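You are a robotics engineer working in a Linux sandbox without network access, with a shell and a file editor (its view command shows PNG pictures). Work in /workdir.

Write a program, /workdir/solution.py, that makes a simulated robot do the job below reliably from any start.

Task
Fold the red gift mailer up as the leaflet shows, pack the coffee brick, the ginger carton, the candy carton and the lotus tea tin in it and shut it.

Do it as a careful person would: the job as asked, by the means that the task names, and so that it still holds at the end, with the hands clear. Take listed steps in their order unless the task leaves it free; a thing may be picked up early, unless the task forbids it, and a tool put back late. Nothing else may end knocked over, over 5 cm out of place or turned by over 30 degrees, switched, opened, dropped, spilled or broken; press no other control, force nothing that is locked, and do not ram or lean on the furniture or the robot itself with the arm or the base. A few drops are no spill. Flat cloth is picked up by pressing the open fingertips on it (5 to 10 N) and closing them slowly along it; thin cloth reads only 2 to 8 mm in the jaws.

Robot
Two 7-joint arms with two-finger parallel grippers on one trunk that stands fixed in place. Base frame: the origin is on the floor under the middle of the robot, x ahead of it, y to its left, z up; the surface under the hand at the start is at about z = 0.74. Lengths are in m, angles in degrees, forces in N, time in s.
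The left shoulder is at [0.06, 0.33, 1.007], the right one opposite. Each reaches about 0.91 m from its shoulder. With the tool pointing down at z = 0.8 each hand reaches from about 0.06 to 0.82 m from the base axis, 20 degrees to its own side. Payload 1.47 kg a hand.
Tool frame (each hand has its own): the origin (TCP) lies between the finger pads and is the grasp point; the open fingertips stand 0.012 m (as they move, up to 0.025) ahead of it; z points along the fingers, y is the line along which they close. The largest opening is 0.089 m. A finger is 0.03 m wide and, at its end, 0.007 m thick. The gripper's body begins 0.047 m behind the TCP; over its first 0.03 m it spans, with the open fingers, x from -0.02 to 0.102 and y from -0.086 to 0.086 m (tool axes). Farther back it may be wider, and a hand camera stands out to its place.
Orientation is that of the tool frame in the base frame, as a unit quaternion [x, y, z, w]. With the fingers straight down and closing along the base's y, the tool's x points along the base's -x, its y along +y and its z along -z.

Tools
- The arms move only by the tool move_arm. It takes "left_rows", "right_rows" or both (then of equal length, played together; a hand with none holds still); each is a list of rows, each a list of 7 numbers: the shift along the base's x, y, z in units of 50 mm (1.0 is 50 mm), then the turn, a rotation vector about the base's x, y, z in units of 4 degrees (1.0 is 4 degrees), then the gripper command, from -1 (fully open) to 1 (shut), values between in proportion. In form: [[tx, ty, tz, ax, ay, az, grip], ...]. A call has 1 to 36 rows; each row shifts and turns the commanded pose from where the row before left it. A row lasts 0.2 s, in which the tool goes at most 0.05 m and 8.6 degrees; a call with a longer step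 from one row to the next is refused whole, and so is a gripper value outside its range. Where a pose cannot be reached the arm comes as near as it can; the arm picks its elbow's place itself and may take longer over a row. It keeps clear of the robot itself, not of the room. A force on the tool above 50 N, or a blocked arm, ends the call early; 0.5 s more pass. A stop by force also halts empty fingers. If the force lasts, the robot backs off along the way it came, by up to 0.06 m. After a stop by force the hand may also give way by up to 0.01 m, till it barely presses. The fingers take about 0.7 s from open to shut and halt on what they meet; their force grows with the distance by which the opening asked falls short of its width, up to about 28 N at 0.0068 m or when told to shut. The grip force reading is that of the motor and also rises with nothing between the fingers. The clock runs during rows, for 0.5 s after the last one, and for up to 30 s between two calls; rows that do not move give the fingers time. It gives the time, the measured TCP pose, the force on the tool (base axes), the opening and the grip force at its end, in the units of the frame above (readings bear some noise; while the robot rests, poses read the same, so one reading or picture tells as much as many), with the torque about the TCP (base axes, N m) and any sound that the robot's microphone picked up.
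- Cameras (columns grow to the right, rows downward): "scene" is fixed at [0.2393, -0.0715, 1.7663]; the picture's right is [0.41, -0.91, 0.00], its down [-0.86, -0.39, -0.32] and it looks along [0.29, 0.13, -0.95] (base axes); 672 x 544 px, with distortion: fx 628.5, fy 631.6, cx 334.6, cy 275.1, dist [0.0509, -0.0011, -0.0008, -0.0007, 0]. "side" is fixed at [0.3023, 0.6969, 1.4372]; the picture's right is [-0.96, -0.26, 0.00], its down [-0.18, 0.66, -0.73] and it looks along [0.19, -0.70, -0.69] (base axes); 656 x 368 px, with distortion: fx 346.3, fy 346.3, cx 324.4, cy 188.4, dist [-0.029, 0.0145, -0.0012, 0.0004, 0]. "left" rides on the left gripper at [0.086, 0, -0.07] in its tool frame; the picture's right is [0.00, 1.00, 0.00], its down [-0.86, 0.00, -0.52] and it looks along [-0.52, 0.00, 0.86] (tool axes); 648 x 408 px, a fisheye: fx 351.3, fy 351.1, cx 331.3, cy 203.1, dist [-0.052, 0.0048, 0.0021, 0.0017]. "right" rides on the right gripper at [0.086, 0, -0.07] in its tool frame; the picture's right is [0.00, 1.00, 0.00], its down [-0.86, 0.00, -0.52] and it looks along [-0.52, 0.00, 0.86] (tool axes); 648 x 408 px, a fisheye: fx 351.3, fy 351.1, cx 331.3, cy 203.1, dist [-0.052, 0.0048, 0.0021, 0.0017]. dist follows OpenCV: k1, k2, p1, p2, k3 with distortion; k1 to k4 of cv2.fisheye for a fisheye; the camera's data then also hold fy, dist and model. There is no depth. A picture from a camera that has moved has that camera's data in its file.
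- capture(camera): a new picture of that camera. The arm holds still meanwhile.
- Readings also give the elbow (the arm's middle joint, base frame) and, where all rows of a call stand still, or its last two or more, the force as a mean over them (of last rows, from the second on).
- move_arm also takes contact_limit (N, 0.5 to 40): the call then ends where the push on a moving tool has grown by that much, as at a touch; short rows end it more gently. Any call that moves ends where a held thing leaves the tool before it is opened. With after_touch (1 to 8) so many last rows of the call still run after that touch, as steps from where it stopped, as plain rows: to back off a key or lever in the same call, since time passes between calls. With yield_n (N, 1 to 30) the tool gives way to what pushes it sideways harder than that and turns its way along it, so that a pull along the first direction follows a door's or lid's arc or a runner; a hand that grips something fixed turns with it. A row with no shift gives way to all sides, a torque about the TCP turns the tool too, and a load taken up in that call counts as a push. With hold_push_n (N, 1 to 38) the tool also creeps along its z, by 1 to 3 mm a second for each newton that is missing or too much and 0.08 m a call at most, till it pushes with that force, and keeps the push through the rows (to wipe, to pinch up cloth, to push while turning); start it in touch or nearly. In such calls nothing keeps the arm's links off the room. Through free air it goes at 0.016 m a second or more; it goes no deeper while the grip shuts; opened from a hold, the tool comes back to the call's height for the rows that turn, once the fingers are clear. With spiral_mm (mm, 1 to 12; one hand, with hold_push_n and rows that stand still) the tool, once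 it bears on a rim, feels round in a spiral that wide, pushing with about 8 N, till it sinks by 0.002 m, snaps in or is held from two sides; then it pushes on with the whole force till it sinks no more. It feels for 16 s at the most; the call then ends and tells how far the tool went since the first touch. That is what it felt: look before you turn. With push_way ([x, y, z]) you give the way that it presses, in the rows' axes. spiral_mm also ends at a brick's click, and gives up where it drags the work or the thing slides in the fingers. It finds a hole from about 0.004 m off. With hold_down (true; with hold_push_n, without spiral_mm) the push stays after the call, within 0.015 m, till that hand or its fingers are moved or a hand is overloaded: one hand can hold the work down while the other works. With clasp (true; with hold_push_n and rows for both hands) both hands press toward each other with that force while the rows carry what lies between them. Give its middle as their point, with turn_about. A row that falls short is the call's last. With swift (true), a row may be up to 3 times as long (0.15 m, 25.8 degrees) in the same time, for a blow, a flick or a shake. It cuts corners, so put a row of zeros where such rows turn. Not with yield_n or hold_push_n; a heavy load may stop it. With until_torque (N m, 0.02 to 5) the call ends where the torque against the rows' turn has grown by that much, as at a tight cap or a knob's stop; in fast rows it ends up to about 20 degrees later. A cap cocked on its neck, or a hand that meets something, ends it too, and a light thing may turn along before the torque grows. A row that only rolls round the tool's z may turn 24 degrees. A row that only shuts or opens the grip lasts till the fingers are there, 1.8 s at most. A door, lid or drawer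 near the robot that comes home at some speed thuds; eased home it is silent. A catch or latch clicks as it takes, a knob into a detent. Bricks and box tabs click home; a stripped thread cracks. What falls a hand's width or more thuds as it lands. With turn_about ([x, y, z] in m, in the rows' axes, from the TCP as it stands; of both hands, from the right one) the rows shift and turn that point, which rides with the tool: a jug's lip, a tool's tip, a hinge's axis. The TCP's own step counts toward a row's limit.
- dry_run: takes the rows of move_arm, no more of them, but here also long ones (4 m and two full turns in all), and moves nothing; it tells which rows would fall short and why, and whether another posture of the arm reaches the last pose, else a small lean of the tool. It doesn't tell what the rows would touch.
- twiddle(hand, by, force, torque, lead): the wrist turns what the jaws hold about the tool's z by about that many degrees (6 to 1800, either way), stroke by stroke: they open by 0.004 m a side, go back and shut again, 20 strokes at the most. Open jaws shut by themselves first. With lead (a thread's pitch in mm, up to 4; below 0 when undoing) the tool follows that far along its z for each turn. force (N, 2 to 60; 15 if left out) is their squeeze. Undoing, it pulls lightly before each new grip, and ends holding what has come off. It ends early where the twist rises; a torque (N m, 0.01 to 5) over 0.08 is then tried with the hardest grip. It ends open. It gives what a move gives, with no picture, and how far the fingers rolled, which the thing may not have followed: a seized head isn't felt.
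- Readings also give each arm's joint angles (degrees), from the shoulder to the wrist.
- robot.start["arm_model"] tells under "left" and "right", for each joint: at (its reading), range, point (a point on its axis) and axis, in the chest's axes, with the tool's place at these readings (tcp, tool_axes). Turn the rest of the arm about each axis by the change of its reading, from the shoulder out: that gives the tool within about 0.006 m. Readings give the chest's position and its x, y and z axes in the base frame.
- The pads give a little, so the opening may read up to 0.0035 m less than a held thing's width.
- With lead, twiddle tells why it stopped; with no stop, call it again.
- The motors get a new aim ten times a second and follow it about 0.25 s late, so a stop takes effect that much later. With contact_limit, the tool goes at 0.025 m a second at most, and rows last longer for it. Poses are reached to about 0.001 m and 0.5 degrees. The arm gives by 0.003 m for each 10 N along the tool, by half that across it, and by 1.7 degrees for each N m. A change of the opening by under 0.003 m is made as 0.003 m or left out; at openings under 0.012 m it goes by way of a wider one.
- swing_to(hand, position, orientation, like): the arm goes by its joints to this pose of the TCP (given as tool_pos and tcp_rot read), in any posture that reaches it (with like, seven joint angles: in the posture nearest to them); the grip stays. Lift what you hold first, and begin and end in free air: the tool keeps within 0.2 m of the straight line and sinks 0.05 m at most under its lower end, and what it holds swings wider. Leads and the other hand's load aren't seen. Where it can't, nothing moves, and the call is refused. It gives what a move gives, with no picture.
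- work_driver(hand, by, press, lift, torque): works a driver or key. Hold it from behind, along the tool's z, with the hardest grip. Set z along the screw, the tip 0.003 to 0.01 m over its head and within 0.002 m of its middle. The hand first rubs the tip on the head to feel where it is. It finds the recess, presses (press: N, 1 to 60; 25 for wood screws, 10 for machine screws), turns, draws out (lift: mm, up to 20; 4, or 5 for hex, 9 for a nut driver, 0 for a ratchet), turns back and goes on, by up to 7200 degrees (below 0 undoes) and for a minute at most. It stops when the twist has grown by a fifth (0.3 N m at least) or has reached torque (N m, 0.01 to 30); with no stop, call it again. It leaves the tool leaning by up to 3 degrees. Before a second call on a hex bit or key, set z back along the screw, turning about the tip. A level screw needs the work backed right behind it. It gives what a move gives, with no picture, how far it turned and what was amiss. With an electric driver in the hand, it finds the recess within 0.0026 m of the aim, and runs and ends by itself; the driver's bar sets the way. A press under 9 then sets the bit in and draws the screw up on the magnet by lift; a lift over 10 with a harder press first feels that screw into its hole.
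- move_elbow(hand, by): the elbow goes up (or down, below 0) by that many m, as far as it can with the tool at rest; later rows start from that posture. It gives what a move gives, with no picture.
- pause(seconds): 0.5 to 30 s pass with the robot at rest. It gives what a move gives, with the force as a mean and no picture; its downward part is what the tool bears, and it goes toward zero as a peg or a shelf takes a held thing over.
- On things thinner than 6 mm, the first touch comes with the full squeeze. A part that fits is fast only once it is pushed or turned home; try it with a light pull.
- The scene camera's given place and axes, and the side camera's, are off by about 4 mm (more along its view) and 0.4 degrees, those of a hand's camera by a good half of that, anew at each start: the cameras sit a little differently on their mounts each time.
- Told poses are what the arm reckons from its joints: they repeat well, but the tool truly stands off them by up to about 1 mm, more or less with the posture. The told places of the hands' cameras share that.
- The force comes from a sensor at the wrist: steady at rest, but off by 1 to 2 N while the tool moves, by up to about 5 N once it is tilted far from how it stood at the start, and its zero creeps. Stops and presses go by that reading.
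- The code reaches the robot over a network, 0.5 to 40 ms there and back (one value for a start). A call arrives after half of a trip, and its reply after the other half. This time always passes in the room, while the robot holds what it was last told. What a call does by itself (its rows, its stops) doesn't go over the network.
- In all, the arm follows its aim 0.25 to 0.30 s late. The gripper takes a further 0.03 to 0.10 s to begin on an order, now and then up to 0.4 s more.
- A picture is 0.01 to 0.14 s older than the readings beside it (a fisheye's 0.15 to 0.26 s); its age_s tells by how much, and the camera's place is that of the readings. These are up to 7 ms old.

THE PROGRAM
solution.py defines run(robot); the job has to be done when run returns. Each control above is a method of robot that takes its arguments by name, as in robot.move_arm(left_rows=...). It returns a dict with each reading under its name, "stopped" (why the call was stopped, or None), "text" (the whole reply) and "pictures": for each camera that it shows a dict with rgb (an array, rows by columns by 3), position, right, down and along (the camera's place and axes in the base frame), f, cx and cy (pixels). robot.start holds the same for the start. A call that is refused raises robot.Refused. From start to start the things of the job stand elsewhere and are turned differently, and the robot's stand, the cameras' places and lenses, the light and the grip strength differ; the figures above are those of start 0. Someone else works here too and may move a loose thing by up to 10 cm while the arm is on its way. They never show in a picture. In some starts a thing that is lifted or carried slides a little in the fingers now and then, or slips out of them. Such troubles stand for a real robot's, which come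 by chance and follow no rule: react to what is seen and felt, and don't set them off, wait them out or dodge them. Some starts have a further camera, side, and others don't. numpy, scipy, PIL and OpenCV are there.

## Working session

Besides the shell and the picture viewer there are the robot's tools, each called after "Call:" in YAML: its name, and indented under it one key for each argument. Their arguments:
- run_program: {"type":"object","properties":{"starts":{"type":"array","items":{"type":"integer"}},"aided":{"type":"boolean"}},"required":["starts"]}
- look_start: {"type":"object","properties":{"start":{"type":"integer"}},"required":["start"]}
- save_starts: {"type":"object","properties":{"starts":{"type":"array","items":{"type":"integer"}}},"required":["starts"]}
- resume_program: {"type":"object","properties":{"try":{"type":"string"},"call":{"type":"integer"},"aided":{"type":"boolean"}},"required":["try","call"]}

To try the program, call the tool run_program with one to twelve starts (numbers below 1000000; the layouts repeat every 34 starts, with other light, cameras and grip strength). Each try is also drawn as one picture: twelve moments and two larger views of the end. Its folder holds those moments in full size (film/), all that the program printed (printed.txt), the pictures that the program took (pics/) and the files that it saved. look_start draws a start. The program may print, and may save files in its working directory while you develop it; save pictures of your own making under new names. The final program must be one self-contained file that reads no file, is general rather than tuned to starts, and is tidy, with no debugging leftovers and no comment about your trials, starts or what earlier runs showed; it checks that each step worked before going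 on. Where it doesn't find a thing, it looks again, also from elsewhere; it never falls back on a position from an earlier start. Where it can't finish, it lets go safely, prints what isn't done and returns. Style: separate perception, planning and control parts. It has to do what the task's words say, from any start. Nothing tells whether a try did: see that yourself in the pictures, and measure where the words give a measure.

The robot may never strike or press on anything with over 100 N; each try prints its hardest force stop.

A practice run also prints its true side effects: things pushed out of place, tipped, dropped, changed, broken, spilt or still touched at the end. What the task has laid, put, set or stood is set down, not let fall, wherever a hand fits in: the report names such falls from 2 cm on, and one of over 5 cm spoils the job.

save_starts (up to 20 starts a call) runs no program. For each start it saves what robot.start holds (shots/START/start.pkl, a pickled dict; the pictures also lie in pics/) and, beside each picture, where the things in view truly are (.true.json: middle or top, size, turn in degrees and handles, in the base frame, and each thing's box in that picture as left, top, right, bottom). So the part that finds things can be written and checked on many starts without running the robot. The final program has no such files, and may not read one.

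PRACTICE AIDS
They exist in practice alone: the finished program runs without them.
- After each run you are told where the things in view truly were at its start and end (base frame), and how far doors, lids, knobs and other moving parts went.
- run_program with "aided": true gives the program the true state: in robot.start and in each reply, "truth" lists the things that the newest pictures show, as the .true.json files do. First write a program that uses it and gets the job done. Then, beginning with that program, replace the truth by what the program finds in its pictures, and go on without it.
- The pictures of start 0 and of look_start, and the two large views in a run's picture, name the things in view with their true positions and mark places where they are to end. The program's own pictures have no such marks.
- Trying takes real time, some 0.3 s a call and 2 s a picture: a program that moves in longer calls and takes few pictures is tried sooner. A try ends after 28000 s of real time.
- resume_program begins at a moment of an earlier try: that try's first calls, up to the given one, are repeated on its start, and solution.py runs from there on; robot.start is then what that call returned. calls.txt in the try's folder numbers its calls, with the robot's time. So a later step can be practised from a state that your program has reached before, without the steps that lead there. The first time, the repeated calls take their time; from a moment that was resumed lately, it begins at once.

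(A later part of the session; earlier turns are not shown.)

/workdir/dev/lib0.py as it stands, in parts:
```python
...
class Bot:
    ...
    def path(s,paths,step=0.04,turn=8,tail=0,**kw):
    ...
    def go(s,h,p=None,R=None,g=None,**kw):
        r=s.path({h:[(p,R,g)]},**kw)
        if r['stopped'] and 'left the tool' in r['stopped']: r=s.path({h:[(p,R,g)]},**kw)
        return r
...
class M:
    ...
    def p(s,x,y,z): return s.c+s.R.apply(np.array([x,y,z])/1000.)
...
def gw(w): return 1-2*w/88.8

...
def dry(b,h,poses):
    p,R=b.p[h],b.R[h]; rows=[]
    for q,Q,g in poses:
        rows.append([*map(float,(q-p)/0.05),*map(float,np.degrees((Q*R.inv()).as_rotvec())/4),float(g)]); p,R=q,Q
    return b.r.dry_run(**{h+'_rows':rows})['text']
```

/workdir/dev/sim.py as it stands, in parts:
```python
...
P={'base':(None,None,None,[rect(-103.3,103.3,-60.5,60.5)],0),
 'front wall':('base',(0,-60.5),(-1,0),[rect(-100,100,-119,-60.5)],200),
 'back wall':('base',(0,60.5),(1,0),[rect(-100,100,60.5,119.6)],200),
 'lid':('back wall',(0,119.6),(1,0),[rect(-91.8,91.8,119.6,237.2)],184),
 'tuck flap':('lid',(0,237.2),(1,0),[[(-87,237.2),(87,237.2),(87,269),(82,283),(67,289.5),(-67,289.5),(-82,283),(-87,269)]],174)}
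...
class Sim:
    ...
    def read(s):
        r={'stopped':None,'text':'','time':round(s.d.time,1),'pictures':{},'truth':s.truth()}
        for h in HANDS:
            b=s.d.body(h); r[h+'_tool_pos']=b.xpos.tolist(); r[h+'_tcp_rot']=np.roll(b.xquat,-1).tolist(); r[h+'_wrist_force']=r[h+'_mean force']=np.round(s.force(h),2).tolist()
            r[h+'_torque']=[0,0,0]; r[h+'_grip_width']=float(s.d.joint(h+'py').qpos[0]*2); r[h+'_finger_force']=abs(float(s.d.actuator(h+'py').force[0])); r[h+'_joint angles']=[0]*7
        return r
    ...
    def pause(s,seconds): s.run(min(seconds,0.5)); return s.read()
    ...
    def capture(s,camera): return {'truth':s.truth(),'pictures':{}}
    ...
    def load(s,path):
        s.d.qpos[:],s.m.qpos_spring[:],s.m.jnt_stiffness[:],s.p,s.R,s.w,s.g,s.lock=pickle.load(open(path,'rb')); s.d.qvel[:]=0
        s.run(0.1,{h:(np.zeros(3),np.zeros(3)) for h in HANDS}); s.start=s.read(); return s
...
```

Call:
resume_program:
  try: "021_start0"
  call: 33
  aided: true

```text
start 0: the program ran to its end; ended at 208 s after 20 calls; force stops 1, the hardest at 84 N; side effects: tet box is still touched; picture: runs/024_start0/film.png
truly, at the start (base frame, m): red gift mailer middle [0.429, 0.037, 0.741], turned -93.0 degrees; coffee brick middle [0.416, 0.361, 0.753], turned -22.0 degrees; red gift mailer inside top [0.433, 0.037, 0.743], turned -93.0 degrees; ginger carton middle [0.571, 0.282, 0.752], turned -132.0 degrees; candy carton middle [0.409, -0.353, 0.751], turned 60.0 degrees; lotus tea tin middle [0.6, -0.232, 0.753], turned 126.0 degrees; red gift mailer right inner wall middle [0.419, -0.161, 0.741], turned to 0.0 degrees (shut 90.0, open 0.0); red gift mailer right wall top middle [0.421, -0.129, 0.741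], turned to 0.0 degrees (shut 90.0, open 0.0); red gift mailer right outer wall middle [0.422, -0.096, 0.741], turned to -0.0 degrees (shut 90.0, open 0.0); red gift mailer right front ear middle [0.334, -0.086, 0.741], turned to -0.0 degrees (shut 90.0, open 0.0); red gift mailer right back ear middle [0.511, -0.094, 0.741], turned to 0.0 degrees (shut 90.0, open 0.0); red gift mailer left wall top middle [0.437, 0.202, 0.741], turned to 0.0 degrees (shut 90.0, open 0.0); red gift mailer left inner wall middle [0.438, 0.235, 0.741], turned to 0.0 degrees (shut 90.0, open 0.0); red gift mailer left outer wall middle [0.435, 0.17, 0.741], turned to -0.0 degrees (shut 90.0, open 0.0); red gift mailer left front ear middle [0.346, 0.168, 0.741], turned to -0.0 degrees (shut 90.0, open 0.0); red gift mailer left back ear middle [0.524, 0.159, 0.741], turned to 0.0 degrees (shut 90.0, open 0.0)
truly, at the end (base frame, m): red gift mailer middle [0.456, 0.042, 0.741], turned -89.0 degrees; coffee brick middle [0.416, 0.361, 0.753], turned -22.0 degrees; red gift mailer inside top [0.46, 0.042, 0.743], turned -89.0 degrees; ginger carton middle [0.571, 0.282, 0.752], turned -132.0 degrees; candy carton middle [0.409, -0.353, 0.751], turned 60.0 degrees; lotus tea tin middle [0.6, -0.232, 0.753], turned 126.0 degrees; red gift mailer front wall middle [0.374, 0.041, 0.762], turned to 43.3 degrees (shut 90.0, open 0.0); red gift mailer back wall middle [0.546, 0.044, 0.741], turned to 0.0 degrees (shut 90.0, open 0.0); red gift mailer left outer wall middle [0.453, 0.175, 0.741], turned to 0.0 degrees (shut 90.0, open 0.0); red gift mailer left back ear middle [0.542, 0.171, 0.742], turned to 0.2 degrees (shut 90.0, open 0.0); red gift mailer right front ear middle [0.386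, -0.083, 0.77], turned to 29.1 degrees (shut 90.0, open 0.0); red gift mailer left wall top middle [0.452, 0.208, 0.742], turned to 0.0 degrees (shut 90.0, open 0.0); red gift mailer left front ear middle [0.372, 0.167, 0.761], turned to 0.0 degrees (shut 90.0, open 0.0); red gift mailer lid middle [0.634, 0.046, 0.741], turned to -0.0 degrees (shut 90.0, open 0.0); red gift mailer right outer wall middle [0.458, -0.091, 0.741], turned to 0.0 degrees (shut 90.0, open 0.0); red gift mailer right back ear middle [0.547, -0.083, 0.742], turned to 0.0 degrees (shut 90.0, open 0.0)
truly, parts that move: red gift mailer right inner wall turns from 90 (shut) to 0 (open) degrees: 0 at the start, 0 to 0 on the way, -0 at the end; red gift mailer right wall top turns from 90 (shut) to 0 (open) degrees: 0 at the start, 0 to 0 on the way, -0 at the end; red gift mailer right outer wall turns from 90 (shut) to 0 (open) degrees: -0 at the start, -0 to -0 on the way, 0 at the end; red gift mailer right front ear turns from 90 (shut) to 0 (open) degrees: -0 at the start, -0 to 54.2 on the way, 29.1 at the end; red gift mailer right back ear turns from 90 (shut) to 0 (open) degrees: 0 at the start, 0 to 0 on the way, 0 at the end; red gift mailer left wall top turns from 90 (shut) to 0 (open) degrees: 0 at the start, 0 to 0 on the way, 0 at the end; red gift mailer left inner wall turns from 90 (shut) to 0 (open) degrees: 0 at the start, 0 to 0 on the way, 0 at the end; red gift mailer left outer wall turns from 90 (shut) to 0 (open) degrees: -0 at the start, -0 to -0 on the way, 0 at the end
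    released from 48 F 21.6 [0.445, 0.046, 0.742] 0 t 43.2
  stopped: stopped in row 13 (right hand): the force on the tool passed its limit at 84 N (the readings are from after the stop); the commanded pose is now the measured one
push r t 51.9 at [ 28.5 -63.3  40.7] F [ 0.2 -5.9  1.4] w 0.0 
    bent F 77.0 [0.454, 0.043, 0.741] 0 t 51.9
    1 t 53.4 [ 0.64 -5.19  0.38] 3.6
    2 t 55.9 [ 1.07 -4.69 -0.02] 6.4
    4 t 60.4 [ 1.18 -4.32 -0.15] 11.0
    8 t 68.9 [ 1.16 -4.12 -0.25] 20.9
    15 t 84.4 [ 1.11 -4.18 -0.13] 35.8
    30 t 114.9 [ 0.87 -4.03  0.1 ] 81.5
    30 t 145.4 [ 1.01 -3.73  0.16] 74.2
    30 t 175.9 [ 1.01 -3.53  0.13] 68.1
    bent F 75.4 [0.456, 0.042, 0.741] 0 t 175.9
    free F 43.3 [0.456, 0.042, 0.741] 0 t 177.6
    later F 43.3 [0.456, 0.042, 0.741] 0 t 208.1
```

```bash
cd /workdir && cat > dev/e5.py <<'EOF'
def about(m,P,axis,pt,deg):
    Q=Rot.from_rotvec(m.R.apply(axis)*np.radians(deg)); c=m.p(*pt)
    return c+Q.apply(P[0]-c),Q*P[1],P[2]
def A(b,tag,part='right front ear'):
    for c in('right','scene','side','left'):
        T={t['name']:t for t in b.r.capture(camera=c)['truth']}
        if 'red gift mailer '+part in T: print('   ',tag,T['red gift mailer '+part]['now'],T.get('red gift mailer',{}).get('centre'),T.get('red gift mailer',{}).get('tilt'),'t',b.last['time'],b.last['right_torque'],b.last['right_wrist_force'],b.last['right_grip_width']); return
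def run(robot):
    b=Bot(robot); m=M([0.429,0.037],-93); b.g['right']=1
    b.go('left',b.p['left']+[0,0.0,0.05]); b.go('left',b.p['left']+[0,0.22,0.1])
    G=(b.p['right'].copy(),b.R['right'],1.0); A(b,'start')
    last=0
    for top in (35,50,65,80,90):
        b.path({'right':[about(m,G,[0,-1,0],[100,0,1.35],t) for t in np.arange(last+5,top+.1,5)]},tail=2); A(b,f'cmd {55+top}'); last=top
    b.last=robot.pause(seconds=3)
    b.path({'right':[about(m,G,[0,-1,0],[100,0,1.35],t) for t in np.arange(85,24,-10)]},tail=2)
    b.go('right',g=gw(60),tail=3); b.go('right',b.p['right']+[0,0,0.08]); A(b,'free')
EOF
cat dev/lib0.py dev/e5.py > solution.py; cat dev/sim.py dev/go.py
```

```text
"""Own rough model: floating hands + elastoplastic mailer, from measured figures. For designing moves only."""
import numpy as np, mujoco, cv2, copy, pickle
from scipy.spatial.transform import Rotation as Rot
from scipy.spatial import ConvexHull
TH=2.7
def rect(x0,x1,y0,y1): return [(x0,y0),(x1,y0),(x1,y1),(x0,y1)]
def mir(p,sx,sy=1): return [(x*sx,y*sy) for x,y in p]
EAR=[(100,64),(154,64),(156.5,66),(156.5,101),(131,114.5),(100,117)]
WING=[(91.8,122),(103,124),(118,137),(132,156),(142,172),(142,212),(91.8,230)]
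P={'base':(None,None,None,[rect(-103.3,103.3,-60.5,60.5)],0),
 'front wall':('base',(0,-60.5),(-1,0),[rect(-100,100,-119,-60.5)],200),
 'back wall':('base',(0,60.5),(1,0),[rect(-100,100,60.5,119.6)],200),
 'lid':('back wall',(0,119.6),(1,0),[rect(-91.8,91.8,119.6,237.2)],184),
 'tuck flap':('lid',(0,237.2),(1,0),[[(-87,237.2),(87,237.2),(87,269),(82,283),(67,289.5),(-67,289.5),(-82,283),(-87,269)]],174)}
for n,s in(('right',1),('left',-1)):
    P[n+' outer wall']=('base',(103.3*s,0),(0,-s),[mir(rect(103.3,162.4,-61.5,61.5),s)],121)
    P[n+' wall top']=(n+' outer wall',(162.4*s,0),(0,-s),[mir(rect(162.4,169.2,-57.5,57.5),s)],115)
    P[n+' inner wall']=(n+' wall top',(169.2*s,0),(0,-s),[mir([(169.2,-57.5),(226.4,-54.5),(226.4,54.5),(169.2,57.5)],s)],115)
    P[n+' front ear']=('front wall',(100*s,-90),(0,-s),[mir(EAR,s,-1)],53)
    P[n+' back ear']=('back wall',(100*s,90),(0,-s),[mir(EAR,s,1)],53)
    P[n+' lid wing']=('lid',(91.8*s,177),(0,-s),[mir(WING,s)],108)
def tl(w): return (np.sqrt(55**2-(w/2-9)**2)-29.65)
def f(*a): return ' '.join('%.6g'%v for v in a)
def box(name,x0,x1,y0,y1,z0,z1,extra=''):
    return f'<geom name="{name}" type="box" pos="{f((x0+x1)/2e3,(y0+y1)/2e3,(z0+z1)/2e3)}" size="{f(abs(x1-x0)/2e3,abs(y1-y0)/2e3,abs(z1-z0)/2e3)}" {extra}/>'
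GOODS={'coffee brick':(78,48,26),'ginger carton':(70,44,24),'candy carton':(74,40,22),'lotus tea tin':(50,50,26)}
def build(c,yaw,goods):
    meshes=[]
    def body(n):
        par,piv,ax,polys,wd=P[n]
        s=f'<body name="{n}"'+(f' pos="{f(c[0],c[1],0.74+TH/2e3)}" euler="0 0 {yaw}"><freejoint/>' if par is None else '>')
        if par: s+=f'<joint name="{n}" pos="{f(piv[0]/1e3,piv[1]/1e3,0)}" axis="{f(*ax,0)}" stiffness="{wd/1e3/np.radians(18):.4f}" damping="{wd/1e3*0.03:.5f}" armature="2e-5" frictionloss="{wd/1e3*0.04:.5f}" range="-100 {100 if "top" in n else 175}"/>'
        for i,p in enumerate(polys):
            if len(p)==4 and 'inner' not in n:
                p=np.array(p); s+=box(f'{n}#{i}',p[:,0].min(),p[:,0].max(),p[:,1].min(),p[:,1].max(),-TH/2,TH/2,'density="165" rgba=".8 .2 .2 1"')
            else:
                meshes.append(f'<mesh name="{n}{i}" vertex="{f(*[v/1e3 for x,y in p for z in(-TH/2,TH/2) for v in(x,y,z)])}"/>')
                s+=f'<geom name="{n}#{i}" type="mesh" mesh="{n}{i}" density="165" rgba=".9 .3 .25 1"/>'
        for k in P:
            if P[k][0]==n: s+=body(k)
        return s+'</body>'
    B=body('base')
    meshes.append('<mesh name="palm" vertex="'+f(*[v/1e3 for x0,x1,y,z in((-20,26,48,-47),(-23,29,52,-55),(-37,37,42,-150)) for x in(x0,x1) for s in(-1,1) for v in(x,s*y,z)])+'"/>')
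    H='';A='';E=''
    for h,y in(('left',.25),('right',-.25)):
        ct='contype="%d" conaffinity="%d" rgba="%s"'%((2,1,'.25 .25 .35 1') if h=='left' else (4,1,'.25 .35 .25 1'))
        cw=ct.split('rgba')[0]+'rgba=".9 .9 .9 1"'
        H+=f'<body name="{h}_t" mocap="true" pos="0.42 {y} 1.02" quat="0 0 1 0"/><body name="{h}" pos="0.42 {y} 1.02" quat="0 0 1 0" gravcomp="1"><freejoint/><inertial pos="0 0 0" mass="1" diaginertia=".01 .01 .01"/>'
        H+=f'<geom name="{h} palm" type="mesh" mesh="palm" {cw}/>'+box(h+' aux',-55,-30,-20,20,-122,-82,ct)+box(h+' cam',70,103,-16,16,-97,-63,ct)+box(h+' stalk',33,75,-5,5,-120,-92,ct)+box(h+' wrist',-40,40,-40,40,-300,-150,cw)
        for s,t in((1,'p'),(-1,'m')):
            for k,(a,b_) in (('ik',(15,5)),('ok1',(6,6)),('ok2',(6,6))): H+=f'<geom name="{h} {k}{t}" type="box" size="{a/1e3} {b_/1e3} .03" pos="0 0 -.07" euler="5 0 0" {ct}/>'
        for s,t in((1,'p'),(-1,'m')):
            H+=f'<body name="{h}{t}" gravcomp="1"><inertial pos="0 0 0" mass=".1" diaginertia="1e-4 1e-4 1e-4"/><joint name="{h}{t}y" type="slide" axis="0 {s} 0" damping="30" armature=".2"/><joint name="{h}{t}z" type="slide" axis="0 0 1" damping="200" armature="1"/>'
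            H+=box(f'{h} pad{t}',-15,15,0,4.4*s,-37,0,ct)+box(f'{h} back{t}',-15,15,2*s,7*s,-37,-1.5,ct)+box(f'{h} rib{t}',-8,8,7*s,13*s,-40,-9,ct)+box(f'{h} piv{t}',-14,14,4*s,17*s,-53,-38,ct)+box(f'{h} fb{t}',-11,11,14*s,32*s,-67,-52,ct)+'</body>'
            A+=f'<position name="{h}{t}y" joint="{h}{t}y" kp="8000" forcerange="-28 28"/><position name="{h}{t}z" joint="{h}{t}z" kp="100000"/>'
        H+='</body>'
        E+=f'<weld body1="{h}_t" body2="{h}" solref="0.034 1" solimp="0.6 0.6 0.001" torquescale="0.15"/><joint joint1="{h}py" joint2="{h}my" solref="0.003 1"/>'
    G=''
    for (n,d),(x,y,a) in zip(GOODS.items(),goods):
        g=f'type="cylinder" size="{f(.025,.013)}"' if 'tin' in n else f'type="box" size="{f(*np.array(d)/2e3)}"'
        G+=f'<body name="{n}" pos="{f(x,y,0.74+d[2]/2e3)}" euler="0 0 {a}"><freejoint/><geom name="{n}" {g} mass=".05" friction=".7" rgba=".9 .8 .2 1"/></body>'
    X=''.join(f'<exclude body1="{a}" body2="{b}"/>' for n in('left','right') for a,b in((n+' outer wall',n+' inner wall'),))
    return f'''<mujoco><option timestep="0.001" integrator="implicitfast" cone="elliptic" impratio="10"><flag midphase="disable"/></option>
<default><geom friction="0.4" solref="0.003 1" solimp="0.97 0.995 0.001"/></default><asset>{''.join(meshes)}</asset>
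<worldbody><geom name="table" type="plane" size="2 2 .1" pos="0 0 0.74"/>{B}{H}{G}</worldbody><contact>{X}</contact><equality>{E}</equality><actuator>{A}</actuator></mujoco>'''
SH={'front wall':'F','back wall':'B','lid':'L','tuck flap':'T','right outer wall':'Ro','right wall top':'Rt','right inner wall':'Ri','left outer wall':'Lo','left wall top':'Lt','left inner wall':'Li','right front ear':'rf','left front ear':'lf','right back ear':'rb','left back ear':'lb','right lid wing':'rw','left lid wing':'lw'}
HANDS=('left','right')
class Sim:
    class Refused(Exception): pass
    def __init__(s,c=(0.45,0),yaw=-90,goods=((.4,.42,0),(.55,.42,0),(.4,-.42,0),(.55,-.42,0)),angles={}):
        s.m=m=mujoco.MjModel.from_xml_string(build(c,yaw,goods)); s.d=d=mujoco.MjData(m)
        s.ja=np.array([m.joint(n).qposadr[0] for n in SH]); s.lock={}; s.frames=[]; s.touch={}; s.near=1.; s.verbose=True
        for n,k in SH.items():
            if k in angles: d.qpos[m.joint(n).qposadr[0]]=m.qpos_spring[m.joint(n).qposadr[0]]=np.radians(angles[k])
        s.p={h:d.mocap_pos[i].copy() for i,h in enumerate(HANDS)}; s.R={h:Rot.from_quat([0,1,0,0]) for h in HANDS}; s.w={h:88.8 for h in HANDS}; s.g={h:-1 for h in HANDS}
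        for h in HANDS:
            for t in 'pm': d.joint(h+t+'y').qpos=.0444; d.joint(h+t+'z').qpos=tl(88.8)/1e3
            s.fingers(h)
        s.hg={h:[i for i in range(m.ngeom) if m.geom(i).name.startswith(h+' ') and '#' not in m.geom(i).name] for h in HANDS}
        s.run(0.1); s.start=s.read()
    def fingers(s,h):
        w=float(np.clip(s.d.joint(h+'py').qpos[0]*2e3,0,89)); z=tl(w)
        for sg,t in((1,'p'),(-1,'m')):
            s.d.actuator(h+t+'y').ctrl=s.w[h]/2e3; s.d.actuator(h+t+'z').ctrl=z/1e3
            el=np.array([np.interp(w,[0,44.5,89],[47,67,81]),np.interp(w,[0,44.5,89],[-42,-50,-66])])
            for k,a,b in(('ik',(20,-75.9),(w/2+11,z-46)),('ok1',(35,-90.9),el),('ok2',el,(w/2+26,z-61))):
                a=np.array(a,float);b=np.array(b,float);g=s.m.geom(f'{h} {k}{t}');v=b-a
                g.pos=[0,sg*(a+b)[0]/2e3,(a+b)[1]/2e3]; g.size[2]=np.linalg.norm(v)/2e3+.004; an=-np.arctan2(sg*v[0],v[1]); g.quat=[np.cos(an/2),np.sin(an/2),0,0]; s.m.geom_rbound[g.id]=.06; s.m.geom_aabb[g.id,3:]=g.size
    def run(s,T,mv={}):
        n=int(round(T/0.01)); m,d=s.m,s.d; Y=np.radians(18)
        for i in range(n):
            for j,h in enumerate(HANDS):
                if h in mv:
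                    dp,dr=mv[h]; s.p[h]=s.p[h]+dp/n; s.R[h]=Rot.from_rotvec(dr/n)*s.R[h]
                    d.mocap_pos[j]=s.p[h]; d.mocap_quat[j]=np.roll(s.R[h].as_quat(),1)
                s.w[h]+=np.clip((1-s.g[h])*44.4-(7 if s.g[h]>=1 else 0)*(d.joint(h+'py').qpos[0]>.0003)-s.w[h],-1.3,1.3); s.fingers(h)
            mujoco.mj_step(m,d,10)
            q=d.qpos[s.ja]; m.qpos_spring[s.ja]=np.clip(m.qpos_spring[s.ja],q-Y,q+Y)
            for n_ in HANDS:   # tab catch
                k=[list(SH).index(n_+x) for x in(' outer wall',' wall top',' inner wall')]; a=q[k]
                tipx=103.3+59.1*np.cos(a[0])+6.8*np.cos(a[0]+a[1])+57.2*np.cos(a.sum())
                if n_ not in s.lock and a.sum()>4.4 and tipx>94.5 and a[0]>1.45: s.lock[n_]=k
            for k in s.lock.values(): m.qpos_spring[s.ja[k]]=np.pi/2; m.jnt_stiffness[[m.joint(list(SH)[i]).id for i in k]]=3
            if i%5==0: s.contacts()
    def contacts(s):
        m,d=s.m,s.d; F=np.zeros(6); acc={}
        for i in range(d.ncon):
            a,b=(m.geom(int(g)).name for g in d.contact[i].geom)
            ha,hb=(n.split()[0] in HANDS and '#' not in n for n in(a,b))
            if ha!=hb:
                if hb: a,b=b,a
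                mujoco.mj_contactForce(m,d,i,F); k=(a,SH.get(b.split('#')[0],b.split('#')[0])); acc[k]=acc.get(k,0)+F[0]
        for k,v in acc.items(): s.touch[k]=max(s.touch.get(k,0),v)
    def force(s,h):
        m,d=s.m,s.d; F=np.zeros(6); T=np.zeros(3)
        for i in range(d.ncon):
            c=d.contact[i]; a,b=(int(g) in s.hg[h] for g in c.geom)
            if a!=b: mujoco.mj_contactForce(m,d,i,F); T+=c.frame.reshape(3,3).T@F[:3]*(1 if b else -1)
        return T
    def truth(s):
        d=s.d; b=d.body('base'); R=b.xmat.reshape(3,3)
        T=[{'name':'red gift mailer','centre':np.round(b.xpos,4).tolist(),'yaw':round(float(np.degrees(np.arctan2(R[1,0],R[0,0]))),1),'tilt':round(float(np.degrees(np.arccos(min(1,R[2,2])))))}]
        for n in GOODS:
            b=d.body(n); R=b.xmat.reshape(3,3); T.append({'name':n,'centre':np.round(b.xpos,4).tolist(),'yaw':round(float(np.degrees(np.arctan2(R[1,0],R[0,0]))),1),'tilt':round(float(np.degrees(np.arccos(min(1,R[2,2])))))})
        return T+[{'name':'red gift mailer '+n,'now':float(np.degrees(d.qpos[a]))} for n,a in zip(SH,s.ja)]
    def read(s):
        r={'stopped':None,'text':'','time':round(s.d.time,1),'pictures':{},'truth':s.truth()}
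        for h in HANDS:
            b=s.d.body(h); r[h+'_tool_pos']=b.xpos.tolist(); r[h+'_tcp_rot']=np.roll(b.xquat,-1).tolist(); r[h+'_wrist_force']=r[h+'_mean force']=np.round(s.force(h),2).tolist()
            r[h+'_torque']=[0,0,0]; r[h+'_grip_width']=float(s.d.joint(h+'py').qpos[0]*2); r[h+'_finger_force']=abs(float(s.d.actuator(h+'py').force[0])); r[h+'_joint angles']=[0]*7
        return r
    def gap(s):
        s.near=min([s.near]+[mujoco.mj_geomDistance(s.m,s.d,a,b,0.1,None) for a in s.hg['left'] for b in s.hg['right'] if np.linalg.norm(s.d.geom_xpos[a]-s.d.geom_xpos[b])<0.2])
    def move_arm(s,left_rows=None,right_rows=None,hold_push_n=None,push_way=None,**kw):
        rows={h:r for h,r in(('left',left_rows),('right',right_rows)) if r}
        for i in range(len(next(iter(rows.values())))):
            mv={}
            for h,r in rows.items():
                r=np.array(r[i]); mv[h]=(r[:3]*0.05,np.radians(r[3:6]*4)); s.g[h]=r[6]
                if hold_push_n:
                    way=np.array(push_way,float) if push_way is not None else s.R[h].apply([0,0,1])
                    mv[h]=(mv[h][0]+way*np.clip((hold_push_n+s.force(h)@way)*0.0002,-.002,.002),mv[h][1])
            s.run(0.2,mv); s.gap()
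        s.run(0.3); return s.read()
    def pause(s,seconds): s.run(min(seconds,0.5)); return s.read()
    def swing_to(s,hand,position,orientation,like=None):
        s.run(1.0,{hand:(np.array(position)-s.p[hand],(Rot.from_quat(orientation)*s.R[hand].inv()).as_rotvec())}); s.run(.3); return s.read()
    def capture(s,camera): return {'truth':s.truth(),'pictures':{}}
    def note(s,tag='',snap=True):
        T=s.truth(); print(f'[{tag}]',T[0]['centre'],T[0]['yaw'],T[0]['tilt'],' '.join(f"{SH[t['name'][16:]]}={t['now']:.0f}" for t in T[5:] if abs(t['now'])>1.5),'lock' ,list(s.lock),'gap %.0f'%(s.near*1e3))
        if s.touch: print('      ',', '.join(f'{a[0]}.{a.split()[1]}-{b}:{v:.1f}' for (a,b),v in sorted(s.touch.items()) if v>0.05))
        s.touch={}; s.near=.1
        if snap: s.frames.append((tag,s.polys()))
    def polys(s):
        m,d=s.m,s.d; out=[]
        for i in range(1,m.ngeom):
            if m.geom_type[i]==7: k=m.geom_dataid[i]; V=m.mesh_vert[m.mesh_vertadr[k]:m.mesh_vertadr[k]+m.mesh_vertnum[k]]
            elif m.geom_type[i]==5: V=np.array([(.025*np.cos(a),.025*np.sin(a),z) for a in np.arange(12)*np.pi/6 for z in(-.013,.013)])
            else: V=np.array([(x,y,z) for x in(-1,1) for y in(-1,1) for z in(-1,1)])*m.geom_size[i]
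            out.append((V@d.geom_xmat[i].reshape(3,3).T+d.geom_xpos[i],m.geom_rgba[i,:3].copy()))
        return out
    def sheet(s,path,views=((25,25),(90,3)),centre=(0.47,0,0.83),scale=900,cols=4,size=(460,330)):
        ims=[np.vstack([draw(p,az,el,centre,scale,size,tag) for az,el in views]) for tag,p in s.frames]
        ims+=[ims[0]*0]*(-len(ims)%cols)
        cv2.imwrite(path,np.vstack([np.hstack(ims[i:i+cols]) for i in range(0,len(ims),cols)])[...,::-1])
    def save(s,path): pickle.dump((s.d.qpos.copy(),s.m.qpos_spring.copy(),s.m.jnt_stiffness.copy(),s.p,s.R,s.w,s.g,s.lock),open(path,'wb'))
    def load(s,path):
        s.d.qpos[:],s.m.qpos_spring[:],s.m.jnt_stiffness[:],s.p,s.R,s.w,s.g,s.lock=pickle.load(open(path,'rb')); s.d.qvel[:]=0
        s.run(0.1,{h:(np.zeros(3),np.zeros(3)) for h in HANDS}); s.start=s.read(); return s
def draw(polys,az,el,c,scale,size,tag):
    """az 0: seen from the robot, az 90: seen from the robot's right."""
    W,Hh=size; a,e=np.radians(az),np.radians(el)
    fw=np.array([np.cos(a)*np.cos(e),np.sin(a)*np.cos(e),-np.sin(e)]); r=np.array([np.sin(a),-np.cos(a),0]); dn=np.cross(fw,r)
    im=np.full((Hh,W,3),(215,195,160),np.uint8); Z=np.full((Hh,W),9.,np.float32); ID=np.zeros((Hh,W),np.int32); U,V_=np.meshgrid(np.arange(W),np.arange(Hh)); k=0
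    for V,col in polys:
        Q=(V-c)@np.array([r,dn,fw]).T*[scale,scale,1]+[W/2,Hh/2,0]; hull=ConvexHull(V); seen={}
        for t,eq in zip(hull.simplices,hull.equations):
            if eq[:3]@fw>-1e-3: continue
            key=tuple(np.round(eq[:3],2)); k+=key not in seen; seen.setdefault(key,k)
            q=Q[t]; x0,y0=np.maximum(np.floor(q[:,:2].min(0)).astype(int),0); x1,y1=np.minimum(np.ceil(q[:,:2].max(0)).astype(int)+1,[W,Hh])
            if x1<=x0 or y1<=y0: continue
            A=np.c_[q[:,:2],np.ones(3)]
            if abs(np.linalg.det(A))<1e-6: continue
            Bc=np.stack([U[y0:y1,x0:x1],V_[y0:y1,x0:x1],np.ones((y1-y0,x1-x0))],-1)@np.linalg.inv(A); z=Bc@q[:,2]
            mk=(Bc>=-1e-6).all(-1)&(z<Z[y0:y1,x0:x1]); Z[y0:y1,x0:x1][mk]=z[mk]; ID[y0:y1,x0:x1][mk]=seen[key]
            im[y0:y1,x0:x1][mk]=np.clip(col*255*(0.75+0.3*eq[:3]@np.array([-.4,-.3,.85])),0,255)
    ed=np.zeros_like(ID,bool); ed[1:]|=ID[1:]!=ID[:-1]; ed[:,1:]|=ID[:,1:]!=ID[:,:-1]; im[ed]=im[ed]//2
    cv2.putText(im,str(tag),(4,16),0,0.55,(0,0,200),1); im[:,0]=0; return im
import sys,time; sys.path.insert(0,'dev')
from sim import *
src=open('dev/lib0.py').read()+open(sys.argv[1]).read(); exec(src)
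s=Sim(**eval(sys.argv[2] if len(sys.argv)>2 else 'dict(c=(0.52,0.04),yaw=1)'))
if len(sys.argv)>3 and sys.argv[3]!='-': s.load(sys.argv[3])
run(s); s.save('/tmp/last.pkl')
s.sheet('view/a.png',**eval(sys.argv[4] if len(sys.argv)>4 else 'dict(views=((0,5),),centre=(0.5,0.04,0.85))'))
```

Call:
resume_program:
  try: "021_start0"
  call: 28
  aided: true

```text
start 0: the program ran to its end; ended at 55 s after 18 calls; force stops 0; side effects: none; picture: runs/025_start0/film.png
truly, at the start (base frame, m): red gift mailer middle [0.429, 0.037, 0.741], turned -93.0 degrees; coffee brick middle [0.416, 0.361, 0.753], turned -22.0 degrees; red gift mailer inside top [0.433, 0.037, 0.743], turned -93.0 degrees; ginger carton middle [0.571, 0.282, 0.752], turned -132.0 degrees; candy carton middle [0.409, -0.353, 0.751], turned 60.0 degrees; lotus tea tin middle [0.6, -0.232, 0.753], turned 126.0 degrees; red gift mailer right inner wall middle [0.419, -0.161, 0.741], turned to 0.0 degrees (shut 90.0, open 0.0); red gift mailer right wall top middle [0.421, -0.129, 0.741], turned to 0.0 degrees (shut 90.0, open 0.0); red gift mailer right outer wall middle [0.422, -0.096, 0.741], turned to -0.0 degrees (shut 90.0, open 0.0); red gift mailer right front ear middle [0.334, -0.086, 0.741], turned to -0.0 degrees (shut 90.0, open 0.0); red gift mailer right back ear middle [0.511, -0.094, 0.741], turned to 0.0 degrees (shut 90.0, open 0.0); red gift mailer left wall top middle [0.437, 0.202, 0.741], turned to 0.0 degrees (shut 90.0, open 0.0); red gift mailer left inner wall middle [0.438, 0.235, 0.741], turned to 0.0 degrees (shut 90.0, open 0.0); red gift mailer left outer wall middle [0.435, 0.17, 0.741], turned to -0.0 degrees (shut 90.0, open 0.0);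 red gift mailer left front ear middle [0.346, 0.168, 0.741], turned to -0.0 degrees (shut 90.0, open 0.0); red gift mailer left back ear middle [0.524, 0.159, 0.741], turned to 0.0 degrees (shut 90.0, open 0.0)
truly, at the end (base frame, m): red gift mailer middle [0.429, 0.04, 0.742], turned -93.0 degrees; coffee brick middle [0.416, 0.361, 0.753], turned -22.0 degrees; red gift mailer inside top [0.433, 0.04, 0.743], turned -93.0 degrees; ginger carton middle [0.571, 0.282, 0.752], turned -132.0 degrees; candy carton middle [0.409, -0.353, 0.751], turned 60.0 degrees; lotus tea tin middle [0.6, -0.232, 0.753], turned 126.0 degrees; red gift mailer right front ear middle [0.334, -0.067, 0.766], turned to 62.9 degrees (shut 90.0, open 0.0); red gift mailer right outer wall middle [0.422, -0.092, 0.742], turned to -0.1 degrees (shut 90.0, open 0.0); red gift mailer right wall top middle [0.42, -0.125, 0.742], turned to 0.0 degrees (shut 90.0, open 0.0); red gift mailer right inner wall middle [0.418, -0.158, 0.742], turned to 0.0 degrees (shut 90.0, open 0.0); red gift mailer front wall middle [0.34, 0.045, 0.742], turned to -1.0 degrees (shut 90.0, open 0.0); red gift mailer left inner wall middle [0.441, 0.238, 0.743], turned to 0.0 degrees (shut 90.0, open 0.0); red gift mailer right back ear middle [0.511, -0.091, 0.742], turned to 0.0 degrees (shut 90.0, open 0.0); red gift mailer left front ear middle [0.348, 0.172, 0.742], turned to 0.3 degrees (shut 90.0, open 0.0); red gift mailer left wall top middle [0.439, 0.206, 0.743], turned to 0.0 degrees (shut 90.0, open 0.0); red gift mailer left outer wall middle [0.437, 0.173, 0.742], turned to 0.6 degrees (shut 90.0, open 0.0)
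truly, parts that move: red gift mailer right inner wall turns from 90 (shut) to 0 (open) degrees: 0 at the start, 0 to 0 on the way, 0 at the end; red gift mailer right wall top turns from 90 (shut) to 0 (open) degrees: 0 at the start, 0 to 0 on the way, 0 at the end; red gift mailer right outer wall turns from 90 (shut) to 0 (open) degrees: -0 at the start, -0.1 to -0 on the way, -0.1 at the end; red gift mailer right front ear turns from 90 (shut) to 0 (open) degrees: -0 at the start, -0 to 126.3 on the way, 62.9 at the end; red gift mailer right back ear turns from 90 (shut) to 0 (open) degrees: 0 at the start, 0 to 0 on the way, 0 at the end; red gift mailer left wall top turns from 90 (shut) to 0 (open) degrees: 0 at the start, 0 to 0 on the way, 0 at the end; red gift mailer left inner wall turns from 90 (shut) to 0 (open) degrees: 0 at the start, 0 to 0 on the way, 0 at the end; red gift mailer left outer wall turns from 90 (shut) to 0 (open) degrees: -0 at the start, -0 to 0.6 on the way, 0.6 at the end
    start 54.7 [0.43, 0.037, 0.742] 0 t 37.8 [-0.02, 0.01, -0.02] [-0.2, 0.3, 0.3] 0.0029
    cmd 90 90.0 [0.43, 0.036, 0.742] 0 t 40.2 [0.01, 0.05, -0.02] [0.1, -0.7, 1.0] 0.0029
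    cmd 105 105.0 [0.43, 0.036, 0.742] 0 t 41.8 [0.04, 0.06, 0.01] [-0.8, -0.6, 2.2] 0.0029
    cmd 120 120.0 [0.43, 0.037, 0.742] 0 t 43.3 [0.04, 0.05, 0.0] [0.0, -0.3, 2.4] 0.0029
    cmd 135 126.2 [0.43, 0.037, 0.742] 0 t 44.3 [0.07, 0.0, 0.02] [0.0, 0.5, 1.4] 0.0029
    cmd 145 126.3 [0.43, 0.037, 0.742] 0 t 45.0 [0.07, -0.02, 0.04] [-0.1, 0.3, 1.2] 0.0029
    free 62.9 [0.429, 0.04, 0.742] 0 t 55.0 [-0.06, -0.01, -0.01] [-0.1, 0.4, 0.0] 0.0605
```

```bash
cd /workdir && python - <<'EOF'
s=open('dev/e5.py').read()
i=s.index('    last=0')
s=s[:i]+'''    b.path({'right':[about(m,G,[0,-1,0],[100,0,1.35],t) for t in np.arange(5,65.1,7.5)]},tail=2); A(b,'120')
    b.last=robot.pause(seconds=8); A(b,'held')
    b.go('right',g=-1,tail=3); A(b,'opened')
    b.go('right',*about(m,G,[0,-1,0],[100,0,1.35],40)[:2],-1,tail=1); A(b,'free')
    b.go('right',g=1,tail=4)
    print(dry(b,'right',[about(m,G,[0,-1,0],[100,0,1.35],t) for t in (60,70,80,90,100)]))
    b.path({'right':[about(m,G,[0,-1,0],[100,0,1.35],t) for t in np.arange(35,-25.1,-7.5)]},tail=2); A(b,'30')
    b.go('right',g=gw(60),tail=3); A(b,'opened')
'''
open('dev/e5.py','w').write(s)
EOF
cat dev/lib0.py dev/e5.py > solution.py
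```

```text
(no output)
```

Call:
resume_program:
  try: "021_start0"
  call: 28
  aided: true

```text
start 0: the program ran to its end; ended at 60 s after 17 calls; force stops 0; side effects: none; picture: runs/026_start0/film.png
truly, at the start (base frame, m): red gift mailer middle [0.429, 0.037, 0.741], turned -93.0 degrees; coffee brick middle [0.416, 0.361, 0.753], turned -22.0 degrees; red gift mailer inside top [0.433, 0.037, 0.743], turned -93.0 degrees; ginger carton middle [0.571, 0.282, 0.752], turned -132.0 degrees; candy carton middle [0.409, -0.353, 0.751], turned 60.0 degrees; lotus tea tin middle [0.6, -0.232, 0.753], turned 126.0 degrees; red gift mailer right inner wall middle [0.419, -0.161, 0.741], turned to 0.0 degrees (shut 90.0, open 0.0); red gift mailer right wall top middle [0.421, -0.129, 0.741], turned to 0.0 degrees (shut 90.0, open 0.0); red gift mailer right outer wall middle [0.422, -0.096, 0.741], turned to -0.0 degrees (shut 90.0, open 0.0); red gift mailer right front ear middle [0.334, -0.086, 0.741], turned to -0.0 degrees (shut 90.0, open 0.0); red gift mailer right back ear middle [0.511, -0.094, 0.741], turned to 0.0 degrees (shut 90.0, open 0.0); red gift mailer left wall top middle [0.437, 0.202, 0.741], turned to 0.0 degrees (shut 90.0, open 0.0); red gift mailer left inner wall middle [0.438, 0.235, 0.741], turned to 0.0 degrees (shut 90.0, open 0.0); red gift mailer left outer wall middle [0.435, 0.17, 0.741], turned to -0.0 degrees (shut 90.0, open 0.0); red gift mailer left front ear middle [0.346, 0.168, 0.741], turned to -0.0 degrees (shut 90.0, open 0.0); red gift mailer left back ear middle [0.524, 0.159, 0.741], turned to 0.0 degrees (shut 90.0, open 0.0)
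truly, at the end (base frame, m): red gift mailer middle [0.427, 0.037, 0.742], turned -93.0 degrees; coffee brick middle [0.416, 0.361, 0.753], turned -22.0 degrees; red gift mailer inside top [0.431, 0.037, 0.743], turned -93.0 degrees; ginger carton middle [0.571, 0.282, 0.752], turned -132.0 degrees; candy carton middle [0.409, -0.353, 0.751], turned 60.0 degrees; lotus tea tin middle [0.6, -0.232, 0.753], turned 126.0 degrees; red gift mailer right front ear middle [0.333, -0.075, 0.763], turned to 52.0 degrees (shut 90.0, open 0.0); red gift mailer right outer wall middle [0.421, -0.096, 0.742], turned to -0.1 degrees (shut 90.0, open 0.0); red gift mailer right wall top middle [0.419, -0.128, 0.742], turned to -0.0 degrees (shut 90.0, open 0.0); red gift mailer right inner wall middle [0.418, -0.161, 0.742], turned to -0.0 degrees (shut 90.0, open 0.0); red gift mailer front wall middle [0.337, 0.042, 0.742], turned to -0.8 degrees (shut 90.0, open 0.0); red gift mailer right back ear middle [0.51, -0.094, 0.742], turned to 0.0 degrees (shut 90.0, open 0.0); red gift mailer left inner wall middle [0.437, 0.235, 0.742], turned to 0.0 degrees (shut 90.0, open 0.0); red gift mailer left wall top middle [0.435, 0.203, 0.742], turned to 0.0 degrees (shut 90.0, open 0.0); red gift mailer left front ear middle [0.345, 0.168, 0.742], turned to 0.1 degrees (shut 90.0, open 0.0); red gift mailer back wall middle [0.517, 0.033, 0.742], turned to 0.1 degrees (shut 90.0, open 0.0)
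truly, parts that move: red gift mailer right inner wall turns from 90 (shut) to 0 (open) degrees: 0 at the start, 0 to 0 on the way, -0 at the end; red gift mailer right wall top turns from 90 (shut) to 0 (open) degrees: 0 at the start, 0 to 0 on the way, -0 at the end; red gift mailer right outer wall turns from 90 (shut) to 0 (open) degrees: -0 at the start, -0.1 to -0 on the way, -0.1 at the end; red gift mailer right front ear turns from 90 (shut) to 0 (open) degrees: -0 at the start, -0 to 120.2 on the way, 52 at the end; red gift mailer right back ear turns from 90 (shut) to 0 (open) degrees: 0 at the start, 0 to 0 on the way, 0 at the end; red gift mailer left wall top turns from 90 (shut) to 0 (open) degrees: 0 at the start, 0 to 0 on the way, 0 at the end; red gift mailer left inner wall turns from 90 (shut) to 0 (open) degrees: 0 at the start, 0 to 0 on the way, 0 at the end; red gift mailer left outer wall turns from 90 (shut) to 0 (open) degrees: -0 at the start, -0 to -0 on the way, 0 at the end
    start 54.7 [0.43, 0.037, 0.742] 0 t 37.8 [-0.02, 0.01, -0.02] [-0.2, 0.3, 0.3] 0.0029
    120 120.2 [0.43, 0.036, 0.742] 0 t 40.6 [0.01, -0.02, 0.0] [0.5, -0.9, 2.1] 0.0029
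    held 120.1 [0.429, 0.037, 0.742] 0 t 49.1 [0.02, 0.0, -0.02] [0.7, -0.3, 2.0] 0.0029
    opened 70.2 [0.432, 0.049, 0.742] 0 t 51.3 [0.05, -0.01, 0.05] [-1.0, -0.6, 1.9] 0.0888
    free 70.2 [0.432, 0.049, 0.742] 0 t 52.8 [-0.07, -0.03, -0.01] [-0.3, 0.4, 0.3] 0.0888
right hand would fall short: row 3, 4, 5 (row 3: joint 1 at its end (1 is at the shoulder); short by 0.006 m and 9.0 degrees; another posture of the arm reaches the last pose)
    30 30.3 [0.427, 0.038, 0.745] 1 t 57.9 [-0.82, 0.13, 0.09] [0.6, 3.0, 12.6] 0.0029
    opened 52.0 [0.427, 0.037, 0.742] 0 t 60.3 [-1.17, 0.11, 0.04] [1.9, 13.8, 21.6] 0.0568
```

```bash
cd /workdir && python - <<'EOF'
import pickle,numpy as np
np.set_printoptions(precision=4,suppress=True,linewidth=200)
for s in (0,7):
    S=pickle.load(open(f'shots/{s}/start.pkl','rb'))
    print([k for k in S if 'chest' in k],S['chest position'])
    for h in ('left','right'):
        A=S['arm_model'][h]
        if s==0: print(h,A if not isinstance(A,dict) else {k:(v if k!='joints' else len(v)) for k,v in A.items()})
        if s==0 and 'joints' in A:
            for j in A['joints']: print('  ',j)
import glob
for s in range(0,34):
    S=pickle.load(open(f'shots/{s}/start.pkl','rb')); print(s,S['chest position'],S['left_joint angles'],S['right_joint angles'],list(S['pictures'])) if s%3==0 else 0
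EOF
grep -h joints runs/021_start0/printed.txt
```

```text
['chest position', 'chest axes'] [0.0, 0.0, 1.0071]
left {'at': [37.37, -22.17, -15.42, 122.2, -5.79, 79.22, -155.88], 'range': [[-175.0, 175.0], [-116.0, 118.0], [-175.0, 175.0], [-3.0, 181.0], [-175.0, 175.0], [-95.0, 178.0], [-175.0, 175.0]], 'point': [[0.06, 0.33, 0.0], [0.06, 0.33, 0.0], [-0.0279, 0.3971, 0.2713], [0.0178, 0.3798, 0.2904], [0.3412, 0.2435, 0.3026], [0.3412, 0.2435, 0.3026], [0.4107, 0.2123, 0.2057]], 'axis': [[0.0, 0.0, -1.0], [0.607, 0.7947, 0.0], [0.2999, -0.2291, -0.926], [0.3895, 0.9155, -0.1003], [-0.8967, 0.4019, 0.1856], [0.4087, 0.9127, -0.0013], [-0.0008, 0.0018, 1.0]], 'slides': [False, False, False, False, False, False, False], 'tcp': [0.4108, 0.212, 0.0559], 'tool_axes': [[-1.0, 0.0001, -0.0008], [0.0001, 1.0, -0.0018], [0.0008, -0.0018, -1.0]]}
right {'at': [80.11, -31.44, -48.45, 125.25, -23.5, 77.76, -138.53], 'range': [[-175.0, 175.0], [-116.0, 118.0], [-175.0, 175.0], [-3.0, 181.0], [-175.0, 175.0], [-95.0, 178.0], [-175.0, 175.0]], 'point': [[0.06, -0.33, 0.0], [0.06, -0.33, 0.0], [0.0337, -0.4806, 0.25], [0.0776, -0.458, 0.2681], [0.3603, -0.2498, 0.2658], [0.3603, -0.2498, 0.2658], [0.4174, -0.1994, 0.1689]], 'axis': [[0.0, 0.0, 1.0], [-0.9851, 0.1717, 0.0], [-0.0896, -0.5139, 0.8532], [-0.5438, 0.7429, 0.3904], [0.7331, 0.6469, -0.2098], [-0.6616, 0.7499, 0.0006], [0.0013, 0.0019, -1.0]], 'slides': [False, False, False, False, False, False, False], 'tcp': [0.4176, -0.1991, 0.0191], 'tool_axes': [[-1.0, 0.001, -0.0013], [0.001, 1.0, 0.0019], [0.0013, 0.0019, -1.0]]}
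['chest position', 'chest axes'] [-0.0001, 0.0, 1.0068]
0 [0.0, 0.0, 1.0071] [37.4, -22.2, -15.4, 122.2, -5.8, 79.2, -155.9] [80.1, -31.4, -48.4, 125.2, -23.5, 77.8, -138.5] ['scene', 'right', 'left', 'side']
3 [0.0001, 0.0002, 1.0069] [29.1, 0.6, 4.9, 107.6, 0.0, 71.8, -146.0] [76.3, -34.1, -65.7, 123.5, -32.1, 74.7, -155.8] ['scene', 'right', 'left', 'side']
6 [0.0001, 0.0002, 1.0068] [127.8, -37.1, -94.8, 99.9, -37.7, 79.2, -140.1] [78.5, -34.6, -47.8, 127.6, -25.5, 78.5, -138.2] ['scene', 'right', 'left', 'side']
9 [-0.0002, 0.0001, 1.0072] [40.0, -13.9, -14.0, 117.8, -3.3, 75.7, -152.9] [80.5, -30.3, -48.7, 124.6, -22.9, 77.5, -138.8] ['scene', 'right', 'left', 'side']
12 [-0.0, 0.0001, 1.007] [28.8, -0.7, 4.1, 110.8, 0.0, 69.9, -147.1] [91.2, -45.5, -58.8, 121.4, -37.7, 87.2, -135.8] ['scene', 'right', 'left', 'side']
15 [-0.0002, 0.0, 1.0071] [39.6, -14.7, -14.2, 120.6, -3.8, 73.8, -153.2] [83.4, -20.5, -52.0, 123.5, -17.0, 70.2, -140.9] ['scene', 'right', 'left', 'side']
18 [0.0001, 0.0, 1.007] [106.0, -30.5, -76.8, 116.2, -31.0, 74.0, -139.2] [86.3, -21.6, -51.5, 115.0, -17.1, 79.2, -139.8] ['scene', 'right', 'left', 'side']
21 [-0.0, 0.0001, 1.007] [-30.0, -15.3, -1.1, 115.8, -0.3, 79.5, 148.9] [73.9, -43.7, -41.0, 124.1, -27.0, 91.5, -139.0] ['scene', 'right', 'left', 'side']
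24 [-0.0, -0.0001, 1.0069] [40.0, -9.3, -12.5, 122.3, -2.2, 66.7, -151.6] [83.2, -18.9, -49.5, 114.6, -14.5, 78.3, -141.6] ['scene', 'right', 'left', 'side']
27 [0.0, 0.0, 1.0069] [27.7, -4.5, 2.9, 107.6, 0.2, 76.9, -149.5] [64.3, -33.0, -50.8, 122.9, -25.3, 80.4, -157.0] ['scene', 'right', 'left', 'side']
30 [0.0001, -0.0001, 1.0072] [53.6, -23.0, -27.4, 117.9, -10.5, 82.9, -150.6] [41.4, -7.4, -13.2, 122.6, -1.9, 64.7, -150.8] ['scene', 'right', 'left', 'side']
33 [-0.0001, -0.0001, 1.0072] [39.3, -13.0, -13.8, 124.3, -3.3, 68.3, -153.0] [99.4, -40.8, -58.9, 111.1, -34.1, 92.5, -133.7] ['scene', 'right', 'left', 'side']
   joints [25.3, -3.5, 11.3, 154.6, 46.3, 24.3, -8.2] [99.0, -5.9, -60.7, 152.5, -4.4, 28.0, -134.9]
   joints [24.8, -6.3, 11.3, 154.6, 42.4, 26.9, -4.2] [124.6, -35.6, -105.8, 163.3, -5.7, -3.2, -158.1]
```

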